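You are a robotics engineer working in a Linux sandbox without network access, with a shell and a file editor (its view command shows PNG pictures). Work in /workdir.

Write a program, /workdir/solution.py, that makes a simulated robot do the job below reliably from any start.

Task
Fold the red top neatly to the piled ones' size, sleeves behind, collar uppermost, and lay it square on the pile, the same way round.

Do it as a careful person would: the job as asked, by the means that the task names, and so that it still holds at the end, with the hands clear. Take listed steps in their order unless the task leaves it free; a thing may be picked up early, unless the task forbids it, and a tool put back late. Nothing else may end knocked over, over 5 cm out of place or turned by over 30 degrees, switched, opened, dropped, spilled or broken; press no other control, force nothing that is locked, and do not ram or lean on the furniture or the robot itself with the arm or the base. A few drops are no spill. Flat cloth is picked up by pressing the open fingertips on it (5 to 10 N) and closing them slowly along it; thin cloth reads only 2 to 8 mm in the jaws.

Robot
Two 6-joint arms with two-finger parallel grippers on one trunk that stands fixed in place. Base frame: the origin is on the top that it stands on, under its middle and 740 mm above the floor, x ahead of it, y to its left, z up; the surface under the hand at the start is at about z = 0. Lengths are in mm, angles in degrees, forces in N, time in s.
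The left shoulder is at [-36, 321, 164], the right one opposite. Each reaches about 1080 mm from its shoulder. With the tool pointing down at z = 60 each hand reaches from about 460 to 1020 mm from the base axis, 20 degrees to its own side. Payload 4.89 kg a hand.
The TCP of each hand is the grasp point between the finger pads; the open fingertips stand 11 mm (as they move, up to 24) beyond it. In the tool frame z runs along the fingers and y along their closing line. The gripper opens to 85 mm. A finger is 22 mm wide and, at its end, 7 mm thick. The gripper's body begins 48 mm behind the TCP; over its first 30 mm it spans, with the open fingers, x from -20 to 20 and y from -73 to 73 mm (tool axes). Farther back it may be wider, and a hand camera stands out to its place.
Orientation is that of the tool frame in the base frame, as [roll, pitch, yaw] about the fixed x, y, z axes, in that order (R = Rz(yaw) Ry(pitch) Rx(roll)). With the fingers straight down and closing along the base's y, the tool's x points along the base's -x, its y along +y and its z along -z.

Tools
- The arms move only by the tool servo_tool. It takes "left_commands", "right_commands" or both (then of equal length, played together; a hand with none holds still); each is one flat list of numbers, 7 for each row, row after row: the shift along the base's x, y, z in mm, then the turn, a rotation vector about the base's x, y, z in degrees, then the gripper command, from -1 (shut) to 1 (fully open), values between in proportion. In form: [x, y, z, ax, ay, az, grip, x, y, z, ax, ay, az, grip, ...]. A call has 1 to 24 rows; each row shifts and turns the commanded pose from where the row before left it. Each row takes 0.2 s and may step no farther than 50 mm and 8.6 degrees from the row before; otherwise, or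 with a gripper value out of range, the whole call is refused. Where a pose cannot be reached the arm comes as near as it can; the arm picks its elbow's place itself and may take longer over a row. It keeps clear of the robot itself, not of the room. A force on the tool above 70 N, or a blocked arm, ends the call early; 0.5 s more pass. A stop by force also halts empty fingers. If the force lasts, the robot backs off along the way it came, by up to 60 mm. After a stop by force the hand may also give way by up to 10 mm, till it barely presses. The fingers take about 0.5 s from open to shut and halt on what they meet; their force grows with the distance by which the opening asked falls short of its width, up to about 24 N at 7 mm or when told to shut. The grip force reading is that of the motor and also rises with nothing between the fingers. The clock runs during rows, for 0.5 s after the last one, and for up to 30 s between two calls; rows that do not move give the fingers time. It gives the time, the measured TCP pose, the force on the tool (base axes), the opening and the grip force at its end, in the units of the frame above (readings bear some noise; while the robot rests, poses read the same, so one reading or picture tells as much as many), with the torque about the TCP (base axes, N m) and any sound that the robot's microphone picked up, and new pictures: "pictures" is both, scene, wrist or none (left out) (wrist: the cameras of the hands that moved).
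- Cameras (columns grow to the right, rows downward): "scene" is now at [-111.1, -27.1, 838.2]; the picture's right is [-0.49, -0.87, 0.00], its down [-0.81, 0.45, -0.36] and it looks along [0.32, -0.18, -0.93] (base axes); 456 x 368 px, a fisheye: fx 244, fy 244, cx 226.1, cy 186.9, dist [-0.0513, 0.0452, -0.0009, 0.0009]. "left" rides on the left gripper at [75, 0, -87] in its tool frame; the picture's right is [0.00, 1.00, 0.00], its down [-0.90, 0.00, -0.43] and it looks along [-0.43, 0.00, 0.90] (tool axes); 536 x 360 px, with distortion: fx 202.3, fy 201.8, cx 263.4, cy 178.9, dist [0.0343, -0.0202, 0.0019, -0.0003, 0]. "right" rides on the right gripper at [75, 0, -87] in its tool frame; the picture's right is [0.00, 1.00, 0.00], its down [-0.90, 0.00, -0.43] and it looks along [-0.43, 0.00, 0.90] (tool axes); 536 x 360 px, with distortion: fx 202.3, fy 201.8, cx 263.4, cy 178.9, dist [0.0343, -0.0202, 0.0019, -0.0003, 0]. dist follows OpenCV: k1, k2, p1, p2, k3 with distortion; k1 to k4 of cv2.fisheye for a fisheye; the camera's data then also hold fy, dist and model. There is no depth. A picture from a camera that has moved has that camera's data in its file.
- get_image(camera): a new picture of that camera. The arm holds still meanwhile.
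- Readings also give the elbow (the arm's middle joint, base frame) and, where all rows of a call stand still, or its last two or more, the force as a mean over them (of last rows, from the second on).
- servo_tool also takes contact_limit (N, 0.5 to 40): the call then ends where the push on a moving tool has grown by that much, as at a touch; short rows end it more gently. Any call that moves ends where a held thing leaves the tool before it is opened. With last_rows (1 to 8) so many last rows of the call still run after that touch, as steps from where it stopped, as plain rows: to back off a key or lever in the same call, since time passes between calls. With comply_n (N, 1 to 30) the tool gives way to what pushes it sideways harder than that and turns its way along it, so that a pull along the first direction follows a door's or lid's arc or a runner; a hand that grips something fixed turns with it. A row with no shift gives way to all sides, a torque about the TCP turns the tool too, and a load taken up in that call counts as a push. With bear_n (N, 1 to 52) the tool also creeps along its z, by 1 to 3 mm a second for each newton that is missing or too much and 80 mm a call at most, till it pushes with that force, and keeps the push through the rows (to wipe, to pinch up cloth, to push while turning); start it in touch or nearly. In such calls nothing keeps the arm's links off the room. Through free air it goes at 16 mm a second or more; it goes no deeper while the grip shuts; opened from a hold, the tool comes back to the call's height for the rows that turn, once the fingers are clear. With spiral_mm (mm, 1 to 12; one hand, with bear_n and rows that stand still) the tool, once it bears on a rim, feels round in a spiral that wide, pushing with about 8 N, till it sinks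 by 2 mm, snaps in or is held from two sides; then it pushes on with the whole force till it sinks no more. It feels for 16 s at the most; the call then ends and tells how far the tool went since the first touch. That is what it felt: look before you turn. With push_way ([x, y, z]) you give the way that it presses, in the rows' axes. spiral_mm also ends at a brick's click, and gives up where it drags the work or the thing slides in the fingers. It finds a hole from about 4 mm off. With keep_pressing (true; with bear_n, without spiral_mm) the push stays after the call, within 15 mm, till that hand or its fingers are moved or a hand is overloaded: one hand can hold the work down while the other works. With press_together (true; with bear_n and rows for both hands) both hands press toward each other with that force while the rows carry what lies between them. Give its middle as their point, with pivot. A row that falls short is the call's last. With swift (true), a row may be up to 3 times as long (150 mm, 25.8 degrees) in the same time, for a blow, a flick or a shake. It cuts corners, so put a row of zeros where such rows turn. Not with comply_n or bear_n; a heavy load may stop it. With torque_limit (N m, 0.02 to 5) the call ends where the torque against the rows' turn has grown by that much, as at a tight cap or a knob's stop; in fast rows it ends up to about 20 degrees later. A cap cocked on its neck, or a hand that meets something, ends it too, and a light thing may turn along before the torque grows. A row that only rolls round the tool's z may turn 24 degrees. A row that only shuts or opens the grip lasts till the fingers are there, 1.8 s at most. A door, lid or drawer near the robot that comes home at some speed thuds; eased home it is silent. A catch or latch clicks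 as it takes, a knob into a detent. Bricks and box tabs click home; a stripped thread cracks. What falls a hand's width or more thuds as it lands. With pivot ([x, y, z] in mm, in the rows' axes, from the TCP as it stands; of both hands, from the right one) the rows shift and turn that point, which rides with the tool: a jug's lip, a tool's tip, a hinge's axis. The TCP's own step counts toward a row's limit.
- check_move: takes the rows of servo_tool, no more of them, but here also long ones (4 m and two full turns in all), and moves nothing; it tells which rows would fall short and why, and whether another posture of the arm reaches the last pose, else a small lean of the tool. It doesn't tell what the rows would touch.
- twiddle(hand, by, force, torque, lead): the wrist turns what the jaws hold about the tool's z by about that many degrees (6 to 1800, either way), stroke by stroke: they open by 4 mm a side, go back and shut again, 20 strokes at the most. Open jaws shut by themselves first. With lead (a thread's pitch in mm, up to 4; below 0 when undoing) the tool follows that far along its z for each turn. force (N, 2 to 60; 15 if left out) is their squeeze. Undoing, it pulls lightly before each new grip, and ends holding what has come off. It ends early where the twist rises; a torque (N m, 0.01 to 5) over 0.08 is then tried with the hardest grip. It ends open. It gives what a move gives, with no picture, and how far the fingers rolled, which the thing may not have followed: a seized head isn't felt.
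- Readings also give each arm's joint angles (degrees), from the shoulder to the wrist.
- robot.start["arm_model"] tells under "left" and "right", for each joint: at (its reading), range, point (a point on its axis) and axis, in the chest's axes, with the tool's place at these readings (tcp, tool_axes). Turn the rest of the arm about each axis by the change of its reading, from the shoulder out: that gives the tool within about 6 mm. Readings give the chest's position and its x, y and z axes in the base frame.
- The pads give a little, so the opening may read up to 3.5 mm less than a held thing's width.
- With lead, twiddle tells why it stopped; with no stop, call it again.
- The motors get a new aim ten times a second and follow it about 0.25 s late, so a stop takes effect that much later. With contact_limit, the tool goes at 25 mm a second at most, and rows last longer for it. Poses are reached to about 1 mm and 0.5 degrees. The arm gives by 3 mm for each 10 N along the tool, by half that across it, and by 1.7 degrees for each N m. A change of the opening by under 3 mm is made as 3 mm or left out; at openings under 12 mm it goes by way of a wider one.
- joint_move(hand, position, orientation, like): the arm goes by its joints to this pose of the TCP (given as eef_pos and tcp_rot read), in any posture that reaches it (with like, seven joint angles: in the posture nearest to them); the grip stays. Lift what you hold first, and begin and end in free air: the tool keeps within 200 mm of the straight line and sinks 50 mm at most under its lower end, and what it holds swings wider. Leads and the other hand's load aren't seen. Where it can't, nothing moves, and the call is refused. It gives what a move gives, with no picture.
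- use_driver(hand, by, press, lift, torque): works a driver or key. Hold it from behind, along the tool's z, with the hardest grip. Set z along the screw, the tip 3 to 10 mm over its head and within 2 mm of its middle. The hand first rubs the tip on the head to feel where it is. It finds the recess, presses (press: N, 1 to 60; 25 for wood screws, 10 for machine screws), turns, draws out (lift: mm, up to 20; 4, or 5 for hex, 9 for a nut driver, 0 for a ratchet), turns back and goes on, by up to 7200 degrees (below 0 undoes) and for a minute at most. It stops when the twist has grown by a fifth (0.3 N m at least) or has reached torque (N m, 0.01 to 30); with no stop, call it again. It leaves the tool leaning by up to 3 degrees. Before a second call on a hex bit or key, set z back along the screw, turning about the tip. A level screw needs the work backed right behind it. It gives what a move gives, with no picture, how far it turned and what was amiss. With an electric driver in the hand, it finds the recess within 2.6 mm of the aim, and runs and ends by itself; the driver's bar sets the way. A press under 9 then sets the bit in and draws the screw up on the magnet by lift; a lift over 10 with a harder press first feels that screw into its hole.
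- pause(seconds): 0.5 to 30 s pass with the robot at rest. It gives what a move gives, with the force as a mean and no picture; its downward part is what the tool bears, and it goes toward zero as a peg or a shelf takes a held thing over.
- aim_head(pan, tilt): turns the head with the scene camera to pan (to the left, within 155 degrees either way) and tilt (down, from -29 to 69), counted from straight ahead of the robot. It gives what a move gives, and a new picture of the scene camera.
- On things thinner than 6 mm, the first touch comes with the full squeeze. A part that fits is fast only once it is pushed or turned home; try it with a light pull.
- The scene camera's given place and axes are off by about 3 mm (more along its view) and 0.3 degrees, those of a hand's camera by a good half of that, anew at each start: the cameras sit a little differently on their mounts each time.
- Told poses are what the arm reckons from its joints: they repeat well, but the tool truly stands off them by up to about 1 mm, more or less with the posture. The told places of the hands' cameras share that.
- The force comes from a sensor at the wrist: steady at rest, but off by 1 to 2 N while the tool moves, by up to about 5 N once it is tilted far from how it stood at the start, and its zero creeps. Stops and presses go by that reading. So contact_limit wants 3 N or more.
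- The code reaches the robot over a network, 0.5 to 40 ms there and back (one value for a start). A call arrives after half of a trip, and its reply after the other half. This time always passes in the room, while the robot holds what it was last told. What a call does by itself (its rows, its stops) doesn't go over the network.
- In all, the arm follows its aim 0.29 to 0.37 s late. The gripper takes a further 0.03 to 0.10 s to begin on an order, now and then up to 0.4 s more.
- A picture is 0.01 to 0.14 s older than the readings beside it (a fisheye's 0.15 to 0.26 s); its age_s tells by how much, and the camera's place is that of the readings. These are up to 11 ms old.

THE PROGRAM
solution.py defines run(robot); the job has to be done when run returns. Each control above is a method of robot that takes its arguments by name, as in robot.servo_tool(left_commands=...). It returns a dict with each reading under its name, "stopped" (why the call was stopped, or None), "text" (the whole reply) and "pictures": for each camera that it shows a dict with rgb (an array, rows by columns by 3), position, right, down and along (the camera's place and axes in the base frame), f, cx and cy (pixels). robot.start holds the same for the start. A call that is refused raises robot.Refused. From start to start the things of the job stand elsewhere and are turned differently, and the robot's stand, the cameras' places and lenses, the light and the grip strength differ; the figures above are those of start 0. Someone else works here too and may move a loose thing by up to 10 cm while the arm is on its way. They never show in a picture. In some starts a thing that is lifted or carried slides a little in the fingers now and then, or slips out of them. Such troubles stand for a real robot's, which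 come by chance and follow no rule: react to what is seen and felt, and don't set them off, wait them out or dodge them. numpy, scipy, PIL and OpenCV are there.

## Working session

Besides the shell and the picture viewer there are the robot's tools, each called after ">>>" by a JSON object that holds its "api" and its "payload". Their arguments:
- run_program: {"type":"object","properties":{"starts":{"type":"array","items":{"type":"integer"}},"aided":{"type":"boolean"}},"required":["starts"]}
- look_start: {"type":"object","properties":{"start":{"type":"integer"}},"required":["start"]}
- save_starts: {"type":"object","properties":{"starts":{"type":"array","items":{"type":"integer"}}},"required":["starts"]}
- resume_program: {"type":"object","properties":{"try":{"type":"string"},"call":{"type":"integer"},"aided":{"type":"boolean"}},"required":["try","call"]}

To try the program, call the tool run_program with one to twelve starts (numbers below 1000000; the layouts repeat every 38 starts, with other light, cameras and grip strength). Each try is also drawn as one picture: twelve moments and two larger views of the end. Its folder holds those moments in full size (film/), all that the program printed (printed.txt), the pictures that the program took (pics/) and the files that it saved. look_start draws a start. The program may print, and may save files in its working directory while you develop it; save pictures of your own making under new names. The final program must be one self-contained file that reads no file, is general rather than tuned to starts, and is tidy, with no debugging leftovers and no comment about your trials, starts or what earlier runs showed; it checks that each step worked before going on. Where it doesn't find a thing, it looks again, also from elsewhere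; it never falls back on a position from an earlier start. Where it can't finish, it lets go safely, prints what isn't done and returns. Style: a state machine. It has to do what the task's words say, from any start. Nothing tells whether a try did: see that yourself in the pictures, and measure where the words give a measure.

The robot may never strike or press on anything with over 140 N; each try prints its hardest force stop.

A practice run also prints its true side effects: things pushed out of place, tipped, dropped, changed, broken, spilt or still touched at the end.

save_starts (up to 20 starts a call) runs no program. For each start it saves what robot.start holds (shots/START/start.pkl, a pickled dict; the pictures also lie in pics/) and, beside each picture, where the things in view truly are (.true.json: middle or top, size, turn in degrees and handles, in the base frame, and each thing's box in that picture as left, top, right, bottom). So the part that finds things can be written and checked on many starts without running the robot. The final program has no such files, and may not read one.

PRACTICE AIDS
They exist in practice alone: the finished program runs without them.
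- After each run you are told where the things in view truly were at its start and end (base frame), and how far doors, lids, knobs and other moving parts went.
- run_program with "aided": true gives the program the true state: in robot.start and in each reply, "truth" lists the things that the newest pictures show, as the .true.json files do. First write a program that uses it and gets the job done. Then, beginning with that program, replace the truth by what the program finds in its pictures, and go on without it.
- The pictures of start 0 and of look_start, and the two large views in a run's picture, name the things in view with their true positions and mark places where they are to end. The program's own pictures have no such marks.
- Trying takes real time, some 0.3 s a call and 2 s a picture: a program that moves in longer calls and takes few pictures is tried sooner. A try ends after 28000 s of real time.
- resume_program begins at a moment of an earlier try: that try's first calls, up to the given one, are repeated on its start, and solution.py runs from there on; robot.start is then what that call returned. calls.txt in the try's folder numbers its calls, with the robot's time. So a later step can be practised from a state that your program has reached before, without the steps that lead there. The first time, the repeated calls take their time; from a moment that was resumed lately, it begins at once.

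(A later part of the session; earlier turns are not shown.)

```bash
cd /workdir; wc -l src/*.py; cat src/a_base.py src/b_arms.py
```

```text
  437 src/a_base.py
  245 src/b_arms.py
  305 src/c_see.py
  500 src/d_job.py
   79 src/z_dev.py
 1566 total
"""Fold the red top and lay it on the pile.

The top is shaken out by hanging it from its cuffs and then from its hem, laid face
down, folded in at the sides and in half, and carried to the pile. Lengths are in mm
and angles in degrees, in the base frame.
"""
import contextlib
import functools
import itertools
from dataclasses import dataclass, field, replace

import cv2
import numpy as np
from scipy import ndimage
from scipy.spatial.transform import Rotation

# The top, lying flat.
BODY_LENGTH, HEM_WIDTH, CHEST_WIDTH = 415.0, 283.0, 330.0

LEFT, RIGHT = 'left', 'right'
HANDS = (LEFT, RIGHT)
SIDE = {LEFT: 1, RIGHT: -1}
OTHER = {LEFT: RIGHT, RIGHT: LEFT}


class Setback(Exception):
    """A step did not work."""


class NoRoom(Setback):
    """A move was not begun because the arms have no room for it."""


class Slip(Setback):
    """A hand lost the cloth."""


# ---------------------------------------------------------------- plane geometry

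def toward(angle):
    return np.array([np.cos(np.radians(angle)), np.sin(np.radians(angle))])


def heading(vector):
    return float(np.degrees(np.arctan2(vector[1], vector[0])))


def wrap(angle, near=0.0, period=360.0):
    return (angle - near + period / 2) % period - period / 2 + near


def length(vector):
    return np.linalg.norm(vector, axis=-1)


def at(xy, z):
    return np.array([xy[0], xy[1], z], float)


@dataclass
class Frame:
    """Axes on the table: `along` the heading and `across` it, to the left."""
    origin: np.ndarray
    heading: float

    @property
    def axes(self):
        return np.array([toward(self.heading), toward(self.heading + 90)])

    def place(self, along, across=0.0):
        return self.origin + np.stack(np.broadcast_arrays(along, across), -1) @ self.axes

    def local(self, xy):
        return (np.asarray(xy)[..., :2] - self.origin) @ self.axes.T

    def moved(self, along=0.0, across=0.0, turn=0.0):
        return Frame(self.place(along, across), self.heading + turn)


# ---------------------------------------------------------------- model of the robot

ARM_BASE = np.array([60.0, 420.0, 164.0])
SHOULDER_SWEEP, FREE_PAN = 218.0, 150.0
UPPER_ARM, FOREARM, WRIST_LINK, TOOL_LENGTH = 425.0, 392.0, 100.0, 242.0
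RADIUS = dict(fingers=32, body=56, flange=52, camera=32, wrist=60, knuckle=60, forearm=55,
              elbow=75, upper=78, shoulder=88, base=92, pole=28, foot=45)
TRUNK = dict(pole=((0, 0, 100), (-160, 0, 800)), foot=((-45, 0, 60), (45, 0, 60)))
HAND_PARTS = ('fingers', 'body', 'flange', 'camera', 'wrist', 'knuckle')
SELF_PAIRS = (list(itertools.product(HAND_PARTS, ('upper', 'shoulder', 'base')))
              + list(itertools.product(('fingers', 'body', 'camera'), ('forearm',)))
              + list(itertools.product(HAND_PARTS + ('forearm', 'elbow', 'upper'), ('pole',)))
              + list(itertools.product(HAND_PARTS, ('foot',))))
ARM_PAIRS = (list(itertools.product(HAND_PARTS + ('forearm', 'elbow'), repeat=2))
             + list(itertools.product(HAND_PARTS + ('forearm',), ('upper', 'shoulder', 'base')))
             + list(itertools.product(('upper', 'shoulder'), ('body', 'wrist', 'knuckle', 'forearm'))))


def finger_reach(width):
    """How far the fingertips stand beyond the TCP at this opening."""
    return np.sqrt(57.5 ** 2 - (width / 2 - 5) ** 2) - 33.2


def tool_turn(yaw, leans):
    """Fingers down and closing across `yaw`, the wrist then tipped toward each lean."""
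    leans = np.atleast_2d(leans)
    tip = Rotation.from_rotvec(np.c_[-leans[:, 1], leans[:, 0], 0 * leans[:, 0]], degrees=True)
    return tip.as_matrix() @ Rotation.from_euler('yz', [180, yaw], degrees=True).as_matrix()


def tcp_for(point, turns, width, standoff=0.0):
    """The TCP that puts the lowest corner of the fingertips at the height of `point`."""
    tcp = point - turns[..., 2] * (finger_reach(width) + standoff)
    tcp[..., 2] += 11 * abs(turns[..., 2, 0]) + (width / 2 + 3) * abs(turns[..., 2, 1])
    return tcp


def dot(a, b):
    return a[0] * b[0] + a[1] * b[1] + a[2] * b[2]


def link_distance(one, two):
    u, v, w = one[1] - one[0], two[1] - two[0], one[0] - two[0]
    uu, uv, vv, uw, vw = dot(u, u), dot(u, v), dot(v, v), dot(u, w), dot(v, w)
    s = np.clip((uv * vw - vv * uw) / (uu * vv - uv * uv + 1), 0, 1)
    t = np.clip((uv * s + vw) / vv, 0, 1)
    s = np.clip((uv * t - uw) / uu, 0, 1)
    gap = w + s * u - t * v
    return np.sqrt(dot(gap, gap))


def posture(hand, tcps, turns):
    """Joint angles, room left in the joints (mm) and link segments for many tool poses."""
    mirror = np.array([[1], [SIDE[hand]], [1]], np.float32)
    tcp, x, z = (v.T.astype(np.float32) * mirror for v in (tcps, turns[:, :, 0], turns[:, :, 2]))
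    base, up = ARM_BASE.astype(np.float32)[:, None], np.float32([[0], [0], [1]])
    wrist = tcp - TOOL_LENGTH * z
    radius = np.hypot(*(wrist - base)[:2])
    pan = -np.arctan2(wrist[1] - base[1], wrist[0] - base[0]) - np.arcsin(np.minimum(134 / radius, 1))
    ahead = np.array([np.cos(pan), -np.sin(pan), 0 * pan])
    outward = np.array([np.sin(pan), np.cos(pan), 0 * pan])
    link = np.cross(z, outward, axis=0)
    sine = np.sqrt(dot(link, link))
    link = link / (sine + 1e-6)
    knuckle = wrist - WRIST_LINK * link
    far, high = dot(knuckle - base, ahead), knuckle[2] - base[2]
    span = np.hypot(far, high)
    bend = np.arccos(np.clip((span ** 2 - UPPER_ARM ** 2 - FOREARM ** 2) / (2 * UPPER_ARM * FOREARM), -1, 1))
    lift = np.arctan2(far, high) - np.arctan2(FOREARM * np.sin(bend), UPPER_ARM + FOREARM * np.cos(bend))
    elbow = base + UPPER_ARM * (np.sin(lift) * ahead + np.cos(lift) * up)
    joints = np.degrees([pan, lift, bend, np.arctan2(link[2], dot(link, ahead)) + lift + bend,
                         np.arctan2(sine, dot(z, outward)),
                         np.arctan2(dot(np.cross(link, x, axis=0), z), -dot(link, x))])
    joints[3] = wrap(joints[3], 103)
    room = np.min([radius - 160, UPPER_ARM + FOREARM - 5 - span, 3 * (160 - joints[2]),
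                   3 * (joints[1] + 90), 3 * (165 - abs(joints[3] - 103)),
                   3 * (78 - abs(joints[4] - 90)), 3 * (174 - abs(joints[5]))], 0)
    camera, shoulder, hub = tcp + 75 * x, base - 138 * outward, base + 0 * tcp
    links = dict(fingers=(tcp + 15 * z, tcp - 50 * z), body=(tcp - 60 * z, tcp - 130 * z),
                 flange=(tcp - 170 * z, wrist), camera=(camera - 87 * z, camera - 95 * z),
                 wrist=(wrist, knuckle), knuckle=(knuckle, knuckle + 127 * outward),
                 forearm=(knuckle + 127 * outward, elbow - 7 * outward),
                 elbow=(elbow - 138 * outward, elbow - 7 * outward),
                 upper=(shoulder, elbow - 138 * outward), shoulder=(hub, shoulder),
                 base=(hub, hub * (1 - up)))
    return joints, room, {name: np.array(ends) * mirror for name, ends in links.items()}


def clearance(one, two, pairs, enough=40.0):
    """The least gap between the given pairs of links; gaps wider than `enough` are not told apart."""
    boxes = [{name: (ends.min((0, 2)), ends.max((0, 2))) for name, ends in links.items()} for links in (one, two)]
    gap = np.full(one['wrist'].shape[-1], enough)
    for a, b in pairs:
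        apart = np.maximum(boxes[0][a][0] - boxes[1][b][1], boxes[1][b][0] - boxes[0][a][1])
        if length(np.maximum(apart, 0)) < RADIUS[a] + RADIUS[b] + enough:
            gap = np.minimum(gap, link_distance(one[a], two[b]) - RADIUS[a] - RADIUS[b])
    return gap


# ---------------------------------------------------------------- the room

@dataclass
class Edge:
    """An edge of the table; `normal` points off it."""
    normal: np.ndarray
    offset: float
    walled: bool = False

    def inside(self, xy):
        return self.offset - np.asarray(xy) @ self.normal


@dataclass
class Pile:
    """The top of the pile; the frame's heading runs from the fold to the collar."""
    frame: Frame
    length: float
    width: float
    height: float

    def distance(self, xy):
        beyond = abs(self.frame.local(xy)) - [self.length / 2, self.width / 2]
        return length(np.maximum(beyond, 0)) + np.minimum(beyond.max(-1), 0)


@dataclass
class Room:
    edges: list = field(default_factory=list)
    pile: Pile = None
    pan_limit: dict = field(default_factory=lambda: dict.fromkeys(HANDS, FREE_PAN))

    def on_table(self, xy):
        return np.min([edge.inside(xy) for edge in self.edges], 0)

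    def off_robot(self, xy):
        xy = np.asarray(xy)
        foot = np.hypot(xy[..., 0] - np.clip(xy[..., 0], -45, 45), xy[..., 1]) - RADIUS['foot']
        return np.minimum(foot, np.hypot(xy[..., 0] - ARM_BASE[0], abs(xy[..., 1]) - ARM_BASE[1]) - 85)

    def free(self, xy):
        """Distance from a place on the table to whatever bounds the work space."""
        return np.min([self.on_table(xy), self.off_robot(xy), self.pile.distance(xy), 400 - abs(xy[..., 1])], 0)

    def gap(self, hand, joints, links, fingertips=()):
        gaps = [4 * (self.pan_limit[hand] - joints[0])]
        if self.pile is not None:
            gaps += [2 * np.maximum(self.pile.distance(tip) - 14, tip[:, 2] - self.pile.height + 5) for tip in fingertips]
        for name, radius in (('body', 28), ('flange', 48), ('camera', 26), ('wrist', 58), ('knuckle', 58)):
            for end in links[name]:
                gap = end[2] - radius
                if self.pile is not None:
                    beside = np.maximum(self.pile.distance(end[:2].T), 0)
                    gap = np.minimum(gap, np.hypot(beside, np.maximum(end[2] - self.pile.height, 0)) - radius)
                gaps.append(gap)
        for edge in self.edges:
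            if edge.walled:
                gaps += [edge.inside(links[name][1][:2].T) + 25 - RADIUS[name]
                         for name in HAND_PARTS + ('elbow', 'upper')]
        return np.min(gaps, 0)


# ---------------------------------------------------------------- motion planning

LEVEL, FREE, ANY = 'level', 'free', 'any'
LEAN_GRID = np.array([(7.5 * i + 3.75 * (j % 2), 6.5 * j) for i in range(-12, 13) for j in range(-13, 14)])
LEAN_GRID = LEAN_GRID[length(LEAN_GRID) < 84]


@dataclass
class Way:
    """A waypoint of the fingertips. The planner picks the wrist's lean: with the closing
    line LEVEL, moderately FREE, or ANY, and near the `liked` one; a vector fixes it. With a
    standoff the fingers point at the place from that far away. No rows: a point passed on the way."""
    point: np.ndarray
    yaw: float
    lean: object = FREE
    width: float = 0.0
    speed: float = 48.0
    rows: int = 1
    standoff: float = 0.0
    liked: object = None

    def pose(self):
        turn = tool_turn(self.yaw, self.lean)[0]
        return tcp_for(self.point, turn, self.width, self.standoff), turn

    def raised(self, height, **changes):
        return replace(self, point=self.point + [0, 0, height], **changes)

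    def leans(self):
        if not isinstance(self.lean, str):
            return np.atleast_2d(self.lean).astype(float)
        if self.lean == LEVEL:
            return np.arange(-60, 66, 5)[:, None] * toward(self.yaw)
        return LEAN_GRID if self.lean == ANY else LEAN_GRID[length(LEAN_GRID) < 62]


def refine(tracks, spacing=90.0, turn=30.0):
    """Add waypoints, in step for both hands, so that none lies far from the one before."""
    fine = {hand: [ways[0]] for hand, ways in tracks.items()}
    for i in range(1, len(next(iter(tracks.values())))):
        legs = {hand: ways[i - 1:i + 1] for hand, ways in tracks.items()}
        parts = int(np.ceil(max(max(length(b.point - a.point) / spacing, abs(b.yaw - a.yaw) / turn, 1)
                                for a, b in legs.values())))
        for hand, (a, b) in legs.items():
            lean = ANY if any(isinstance(w.lean, str) and w.lean == ANY for w in (a, b)) else FREE
            fine[hand] += [Way(a.point + (b.point - a.point) * f, a.yaw + (b.yaw - a.yaw) * f, lean,
                               b.width, b.speed, 0)
                           for f in np.arange(1, parts) / parts] + [b]
    return fine


def tightness(gap):
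    return (np.maximum(22 - gap, 0) / 8) ** 2 + 30 * np.maximum(4 - gap, 0) ** 0.5


class Track:
    """All the leans that one hand may take along its waypoints, and what each costs."""

    def __init__(self, room, hand, ways):
        self.hand, self.ways = hand, ways
        leans = [way.leans() for way in ways]
        turns = [tool_turn(way.yaw, lean) for way, lean in zip(ways, leans)]
        tcps = np.concatenate([tcp_for(way.point, turn, way.width, way.standoff)
                               for way, turn in zip(ways, turns)])
        stage = np.repeat(np.arange(len(ways)), [len(lean) for lean in leans])
        strain = np.concatenate([length(lean) / 40 if way.liked is None else length(lean - way.liked) / 14
                                 for way, lean in zip(ways, leans)])
        leans, turns = np.concatenate(leans), np.concatenate(turns)
        joints, slack, links = posture(hand, tcps, turns)
        trunk = {name: np.float32(ends)[:, :, None] for name, ends in TRUNK.items()}
        widths = np.array([way.width for way in ways], float)[stage, None]
        fingertips = [tcps + finger_reach(widths) * turns[..., 2] + sign * (widths / 2 + 4) * turns[..., 1]
                      for sign in (1, -1)]
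        gap = np.min([slack, room.gap(hand, joints, links, fingertips),
                      clearance(links, {**links, **trunk}, SELF_PAIRS)], 0)
        best = np.array([gap[stage == i].max() for i in range(len(ways))])
        keep = gap >= np.minimum(best[stage] - 20, 0)
        self.stage, self.leans, self.gap, self.joints = stage[keep], leans[keep], gap[keep], joints.T[keep]
        self.links = {name: ends[..., keep] for name, ends in links.items()}
        self.cost = strain[keep] ** 2 + 2 * turns[keep, 2, 1] ** 2 + tightness(self.gap)
        self.groups = [np.flatnonzero(self.stage == i) for i in range(len(ways))]

    def steps(self):
        return [self.step_cost(a, b) for a, b in zip(self.groups, self.groups[1:])]

    def step_cost(self, a, b):
        tip = ((self.leans[a, None] - self.leans[b]) ** 2).sum(-1)
        jump = abs(self.joints[a, None, 3::2] - self.joints[b, 3::2]).max(-1)
        return tip / 200 + np.maximum(jump - 60, 0) ** 2 / 20

    def solve(self, rival=None):
        """The cheapest choice of leans, given the other arm's links at each waypoint."""
        cost, gap = self.cost, self.gap
        if rival is not None:
            stage = np.minimum(self.stage, rival['wrist'].shape[-1] - 1)
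            apart = clearance(self.links, {name: ends[..., stage] for name, ends in rival.items()}, ARM_PAIRS)
            cost, gap = cost + tightness(apart), np.minimum(gap, apart)
        total, back = cost[self.groups[0]], []
        for step, group in zip(self.steps, self.groups[1:]):
< truncated lines 348-394 >
...ds; `flips` are the turns of the grip to try."""
    options = {hand: [Track(room, hand, flipped(ways, turn)) for turn in flips] for hand, ways in tracks.items()}
    if len(options) == 1:
        return min((track.solve(rival) for track in next(iter(options.values()))), key=lambda plan: plan.cost)
    alone = {track: track.solve().cost for hand in HANDS for track in options[hand]}
    best = None
    for pair in sorted(itertools.product(options[LEFT], options[RIGHT]), key=lambda p: alone[p[0]] + alone[p[1]]):
        if best is None or alone[pair[0]] + alone[pair[1]] < 0.8 * best.cost:
            plan = plan_together(*pair)
            best = plan if best is None or plan.cost < best.cost else best
    return best


class Places:
    """Chooses where on the table a step is done."""

    GRID = np.mgrid[40:860:20, -440:480:20].reshape(2, -1).T.astype(float)

    def __init__(self, room):
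        self.room = room
        cells = np.mgrid[0:881:40, -480:481:40]
        leans = np.array([size * toward(way) for size in (15, 35, 55) for way in range(0, 360, 45)])
        self.effort = {}
        for hand in HANDS:
            track = Track(room, hand, [Way(at(xy, 0), -90 * SIDE[hand], leans) for xy in cells.reshape(2, -1).T])
            self.effort[hand] = np.reshape([track.cost[group].min() for group in track.groups], cells.shape[1:])

    def reach(self, hand, xy):
        """Roughly how hard it is for a hand to work at places on the table."""
        return ndimage.map_coordinates(np.minimum(self.effort[hand], 200), ((xy + [0, 480]) / 40).T, order=1, cval=200)

    def choose(self, needs, headings, poses, bias=None, tries=5):
        """The best frame and its cost. `needs` lists (along, across, room wanted, weight);
        `poses(frame)` lists the key poses of the hands there."""
        needs, found = np.array(needs, float), []
        for angle in headings:
            origin = Frame(np.zeros(2), angle)
            free = self.room.free(self.GRID[:, None] + origin.place(needs[:, 0], needs[:, 1]))
            cramp = (needs[:, 3] * (np.maximum(needs[:, 2] - free, 0) / 10) ** 2).max(1)
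            cramp = cramp + (0 if bias is None else bias(self.GRID, angle))
            rough = cramp + sum(self.reach(hand, self.GRID + way.point[:2]) / (1 + way.point[2] / 100)
                                for pose in poses(origin) for hand, way in pose.items())
            for _ in range(2):
                i = rough.argmin()
                found.append((rough[i], cramp[i], Frame(self.GRID[i], angle)))
                rough = np.where(length(self.GRID - self.GRID[i]) < 35, np.inf, rough)
        rated = [(cramp + sum(plan_tracks(self.room, {hand: [way] for hand, way in pose.items()}, flips=(0, 180)).cost
                              for pose in poses(frame)), frame)
                 for _, cramp, frame in sorted(found, key=lambda option: option[0])[:tries]]
        cost, frame = min(rated, key=lambda option: option[0])
        return frame, cost


# ---------------------------------------------------------------- moving the hands

OPEN, FAST = 85.0, 120.0
TRAVEL_HEIGHT = 115.0
HOLDS = 0.6  # a wider opening of shut fingers means that they hold cloth


def way_of(tcp, turn, width):
    """The waypoint that stands for a tool pose."""
    back = -turn[:, 2]
    lean = np.degrees(np.arccos(np.clip(back[2], -1, 1))) * toward(heading(back))
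    upright = tool_turn(0, lean)[0].T @ turn
    return Way(tcp - tcp_for(np.zeros(3), turn, width), -heading(upright[:, 0]), lean, width)


def blend(ways, times, time):
    """The tool pose and opening at a moment of a planned path."""
    point, yaw, lean, width = (np.array([np.interp(time, times, column) for column in np.atleast_2d(values.T)])
                               for values in (np.array([getattr(way, name) for way in ways], float)
                                              for name in ('point', 'yaw', 'lean', 'width')))
    return (*Way(point, yaw[0], lean, width[0]).pose(), width[0])


def step_between(one, two):
    return np.r_[two[0] - one[0], Rotation.from_matrix(two[1] @ one[1].T).as_rotvec(degrees=True)]


def rows_needed(step, speed):
    return max(length(step[:3]) / speed, length(step[3:]) / (8.4 * max(1, speed / 48)))


def sample(paths):
    """Rows of servo_tool along the planned paths of one or both hands."""
    lead = next(iter(paths.values()))
    poses = {hand: [way.pose() for way in ways] for hand, ways in paths.items()}
    times = np.cumsum([0] + [max(rows_needed(step_between(*p[i - 1:i + 1]), lead[i].speed) + 1e-6
                                 for p in poses.values()) for i in range(1, len(lead))])
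    stops = [0] + [i for i in range(1, len(lead)) if lead[i].rows or i == len(lead) - 1]
    rows = {hand: [] for hand in paths}
    for start, end in zip(stops, stops[1:]):
        for count in itertools.count(max(lead[end].rows, int(np.ceil(times[end] - times[start] - 0.15)), 1)):
            part = {}
            for hand, ways in paths.items():
                marks = [blend(ways, times, t) for t in np.linspace(times[start], times[end], count + 1)]
                part[hand] = [np.r_[step_between(a, b), b[2] / 42.5 - 1] for a, b in zip(marks, marks[1:])]
            if all(rows_needed(row[:6], 146) <= 1 for new in part.values() for row in new):
                break
        for hand in paths:
            rows[hand] += part[hand]
    return rows


class Arms:
    """Plans and plays moves, and keeps the commanded poses and the newest readings."""

    def __init__(self, robot, room):
        self.robot, self.room = robot, room
        self.reading, self.pictures = robot.start, {}
        self.here, self.holding = {}, set()
        for hand in HANDS:
            self.settle(hand, min(self.opening(hand), OPEN))

    def opening(self, hand):
        return self.reading[hand + '_width']

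    def force(self, hand):
        return np.array(self.reading[hand + '_wrist_force'], float)

    def measured(self, hand):
        return (np.array(self.reading[hand + '_eef_pos'], float),
                Rotation.from_euler('xyz', self.reading[hand + '_tcp_rot'], degrees=True).as_matrix())

    def settle(self, hand, width):
        """Go on from where the hand really is."""
        way = way_of(*self.measured(hand), width)
        self.here[hand] = replace(way, yaw=wrap(way.yaw, self.here.get(hand, way).yaw))

    def links(self, hand):
        tcp, turn = self.here[hand].pose()
        return posture(hand, tcp[None], turn[None])[2]

    def rival(self, hands):
        return self.links(OTHER[next(iter(hands))]) if len(hands) == 1 else None

    def plan(self, tracks, flips=(0,)):
        return plan_tracks(self.room, refine(tracks), self.rival(tracks), flips)

    def plan_on(self, tracks):
        """Plan from where the hands are."""
        return self.plan({hand: [self.here[hand], *ways] for hand, ways in tracks.items()})

    def play(self, paths, pictures=None, **options):
        """Move through waypoints with fixed leans. Tells why the move was stopped, if it was."""
        rows = sample({hand: [self.here[hand], *ways] for hand, ways in paths.items()})
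        count = len(next(iter(rows.values())))
        for first in range(0, count, 24):
            call = {hand + '_commands': np.ravel(part[first:first + 24]).tolist() for hand, part in rows.items()}
            if any(rows_needed(row[:6], 48) > 1.01 for part in rows.values() for row in part[first:first + 24]):
                call['swift'] = True
            if pictures and first + 24 >= count:
                call['pictures'] = pictures
            self.reading = self.robot.servo_tool(**call, **options)
            self.pictures = self.reading.get('pictures') or {}
            if self.reading['stopped']:
                break
        stopped = self.reading['stopped']
        for hand, ways in paths.items():
            self.here[hand] = replace(ways[-1], rows=1, liked=None)
            astray = length(self.measured(hand)[0] - ways[-1].pose()[0])
            if self.reading['stopped'] or astray > 15:
                note('ASTRAY', hand, round(astray), ways[-1].point, ways[-1].lean)  #D
                self.settle(hand, ways[-1].width)
                stopped = stopped or 'the arm fell short'
        if any(self.opening(hand) < HOLDS for hand in self.holding):
            self.holding = {hand for hand in self.holding if self.opening(hand) >= HOLDS}
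            raise Slip('the cloth slipped out of the fingers')
        return stopped

    def run(self, paths, pictures=None):
        stopped = self.play(paths, pictures)
        if stopped:
            raise Setback(f'a move was stopped: {stopped}')

    def follow(self, plan, pictures=None):
        explain(self, plan)  #D
        if plan.gap < -14:
            raise NoRoom('there is no room for a move')
        self.run({hand: ways[1:] for hand, ways in plan.ways.items()}, pictures)

    def carry(self, tracks, pictures=None):
        self.follow(self.plan_on(tracks), pictures)

    def routes(self, hand, goal, detour):
        """Ways to a goal through free air: up, across and down, turning either way round."""
        start = self.here[hand]
        rise, arrive = (way.raised(max(TRAVEL_HEIGHT - way.point[2], 0), lean=ANY, width=goal.width,
                                   speed=FAST, rows=0, liked=None) for way in (start, goal))
        arrive = arrive if arrive.point[2] > goal.point[2] else replace(arrive, lean=goal.lean)
        rise = rise if rise.point[2] > start.point[2] else replace(rise, lean=start.lean, width=start.width)
        near = wrap(goal.yaw, start.yaw)
        for yaw in (near, near - np.copysign(360, near - start.yaw)):
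            middle = (rise.point + arrive.point) / 2 if detour is None else detour * [1, SIDE[hand], 1]
            yield [replace(rise, width=start.width),
                   Way(middle, (start.yaw + yaw) / 2, ANY, goal.width, FAST, 0),
                   replace(arrive, yaw=yaw), replace(goal, yaw=yaw, speed=FAST, rows=1)]

    def route(self, goals):
        best = None
        for detour in (None, np.array([480.0, 260.0, 330.0])):
            tracks = {}
            for hand, goal in goals.items():
                options = []
                for ways in self.routes(hand, goal, detour):
                    plan = plan_tracks(self.room, refine({hand: [self.here[hand], *ways]}))
                    options.append((plan.cost, ways))
                    if plan.gap > 0:
                        break
                tracks[hand] = min(options, key=lambda option: option[0])[1]
            plan = self.plan_on(tracks)
            best = plan if best is None or plan.cost < best.cost else best
            if best.sound:
                break
        return best

    def travel(self, goals, pictures=None):
        """Bring empty hands to their goals, one after the other if they would meet."""
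        plan = self.route(goals)
        if plan.sound or len(goals) == 1:
            return self.follow(plan, pictures)
        for hand in sorted(goals, key=lambda h: self.route({h: goals[h]}).cost):
            self.follow(self.route({hand: goals[hand]}), pictures)

    def rest(self, hand):
        return Way(np.array([450.0, 470.0 * SIDE[hand], 330.0]), 0.0, (0.0, 0.0), self.here[hand].width)

    def resting_links(self, hand):
        tcp, turn = self.rest(hand).pose()
        return posture(hand, tcp[None], turn[None])[2]

    def park(self, hands=HANDS, pictures=None):
        goals = {hand: self.rest(hand) for hand in hands if length(self.here[hand].point - self.rest(hand).point) > 10}
        if goals:
            self.travel(goals, pictures)
        else:
            self.pictures = {}

    def view(self, hand, point, distance, yaw, flips=(0, 180)):
        """A pose from which the hand's camera has a point in the middle of its free view."""
        goal = Way(point, yaw, FREE, OPEN, standoff=distance - 100)
        way = plan_tracks(self.room, {hand: [goal]}, self.links(OTHER[hand]), flips).ways[hand][0]
        return way_of(*way.pose(), OPEN)

    def pinch(self, grips):
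        """Set the open fingertips on the cloth at the planned grips and shut them."""
        idle = {hand: self.rest(hand) for hand in HANDS if hand not in grips and hand not in self.holding}
        self.travel({**idle, **{hand: way.raised(45, lean=ANY, liked=np.array(way.lean)) for hand, way in grips.items()}})
        grips = {hand: replace(way, speed=48, rows=1) for hand, way in grips.items()}
        self.here.update({hand: replace(self.here[hand], yaw=way.yaw) for hand, way in grips.items()})
        self.run({hand: [way.raised(10), way, way, replace(way, width=0)] for hand, way in grips.items()})
        self.holding |= {hand for hand in grips if self.opening(hand) >= HOLDS}
        if not self.holding >= set(grips):
            raise Setback('a pinch caught no cloth')

    def pinch_any(self, options, flips=(0, 180, 25, -25)):
        """Pinch at the best of (hand, grip, extra cost); tells which hand did."""
        rated = []
        for hand, grip, extra in options:
            column = [grip.raised(TRAVEL_HEIGHT, lean=FREE), grip.raised(45, lean=FREE), grip]
            rival = self.links(OTHER[hand]) if OTHER[hand] in self.holding else self.resting_links(OTHER[hand])
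            plan = plan_tracks(self.room, {hand: column}, rival, flips)
            if plan.gap > -14:
                rated.append((plan.cost + extra, hand, plan.ways[hand][-1]))
        for _, hand, grip in sorted(rated, key=lambda option: option[0])[:3]:
            with contextlib.suppress(NoRoom):
                self.pinch({hand: grip})
                return hand
        raise NoRoom('the cloth lies out of reach')

    def pinch_for(self, grips, tracks):
        """Pinch in such a way that the arms can go on along the tracks; gives the plan for these."""
        plan = self.plan({hand: [grips[hand], *tracks[hand]] for hand in grips}, (0, 180))
        if not plan.sound:
            explain(self, plan)  #D
        if plan.gap < -14:
            raise NoRoom('the cloth lies out of reach')
        self.pinch({hand: ways[0] for hand, ways in plan.ways.items()})
        return plan

    def release(self, hands, width=24.0, height=70.0, drift=(0, 0)):
        """Open a little and draw the fingers out upward."""
        self.holding -= set(hands)
        opened = {hand: replace(self.here[hand], width=width, speed=48) for hand in hands}
        self.carry({hand: [way.raised(0.5), way.raised(0.5), way.raised(30, rows=0),
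                           replace(way, point=way.point + at(drift, height), lean=ANY)]
                    for hand, way in opened.items()})

    def look(self, camera):
        if camera not in self.pictures:
            self.pictures = {**self.pictures, **self.robot.get_image(camera=camera)['pictures']}
        return self.pictures[camera]

    def aim_head(self, pan, tilt):
        self.pictures = self.robot.aim_head(pan=pan, tilt=tilt)['pictures']
```

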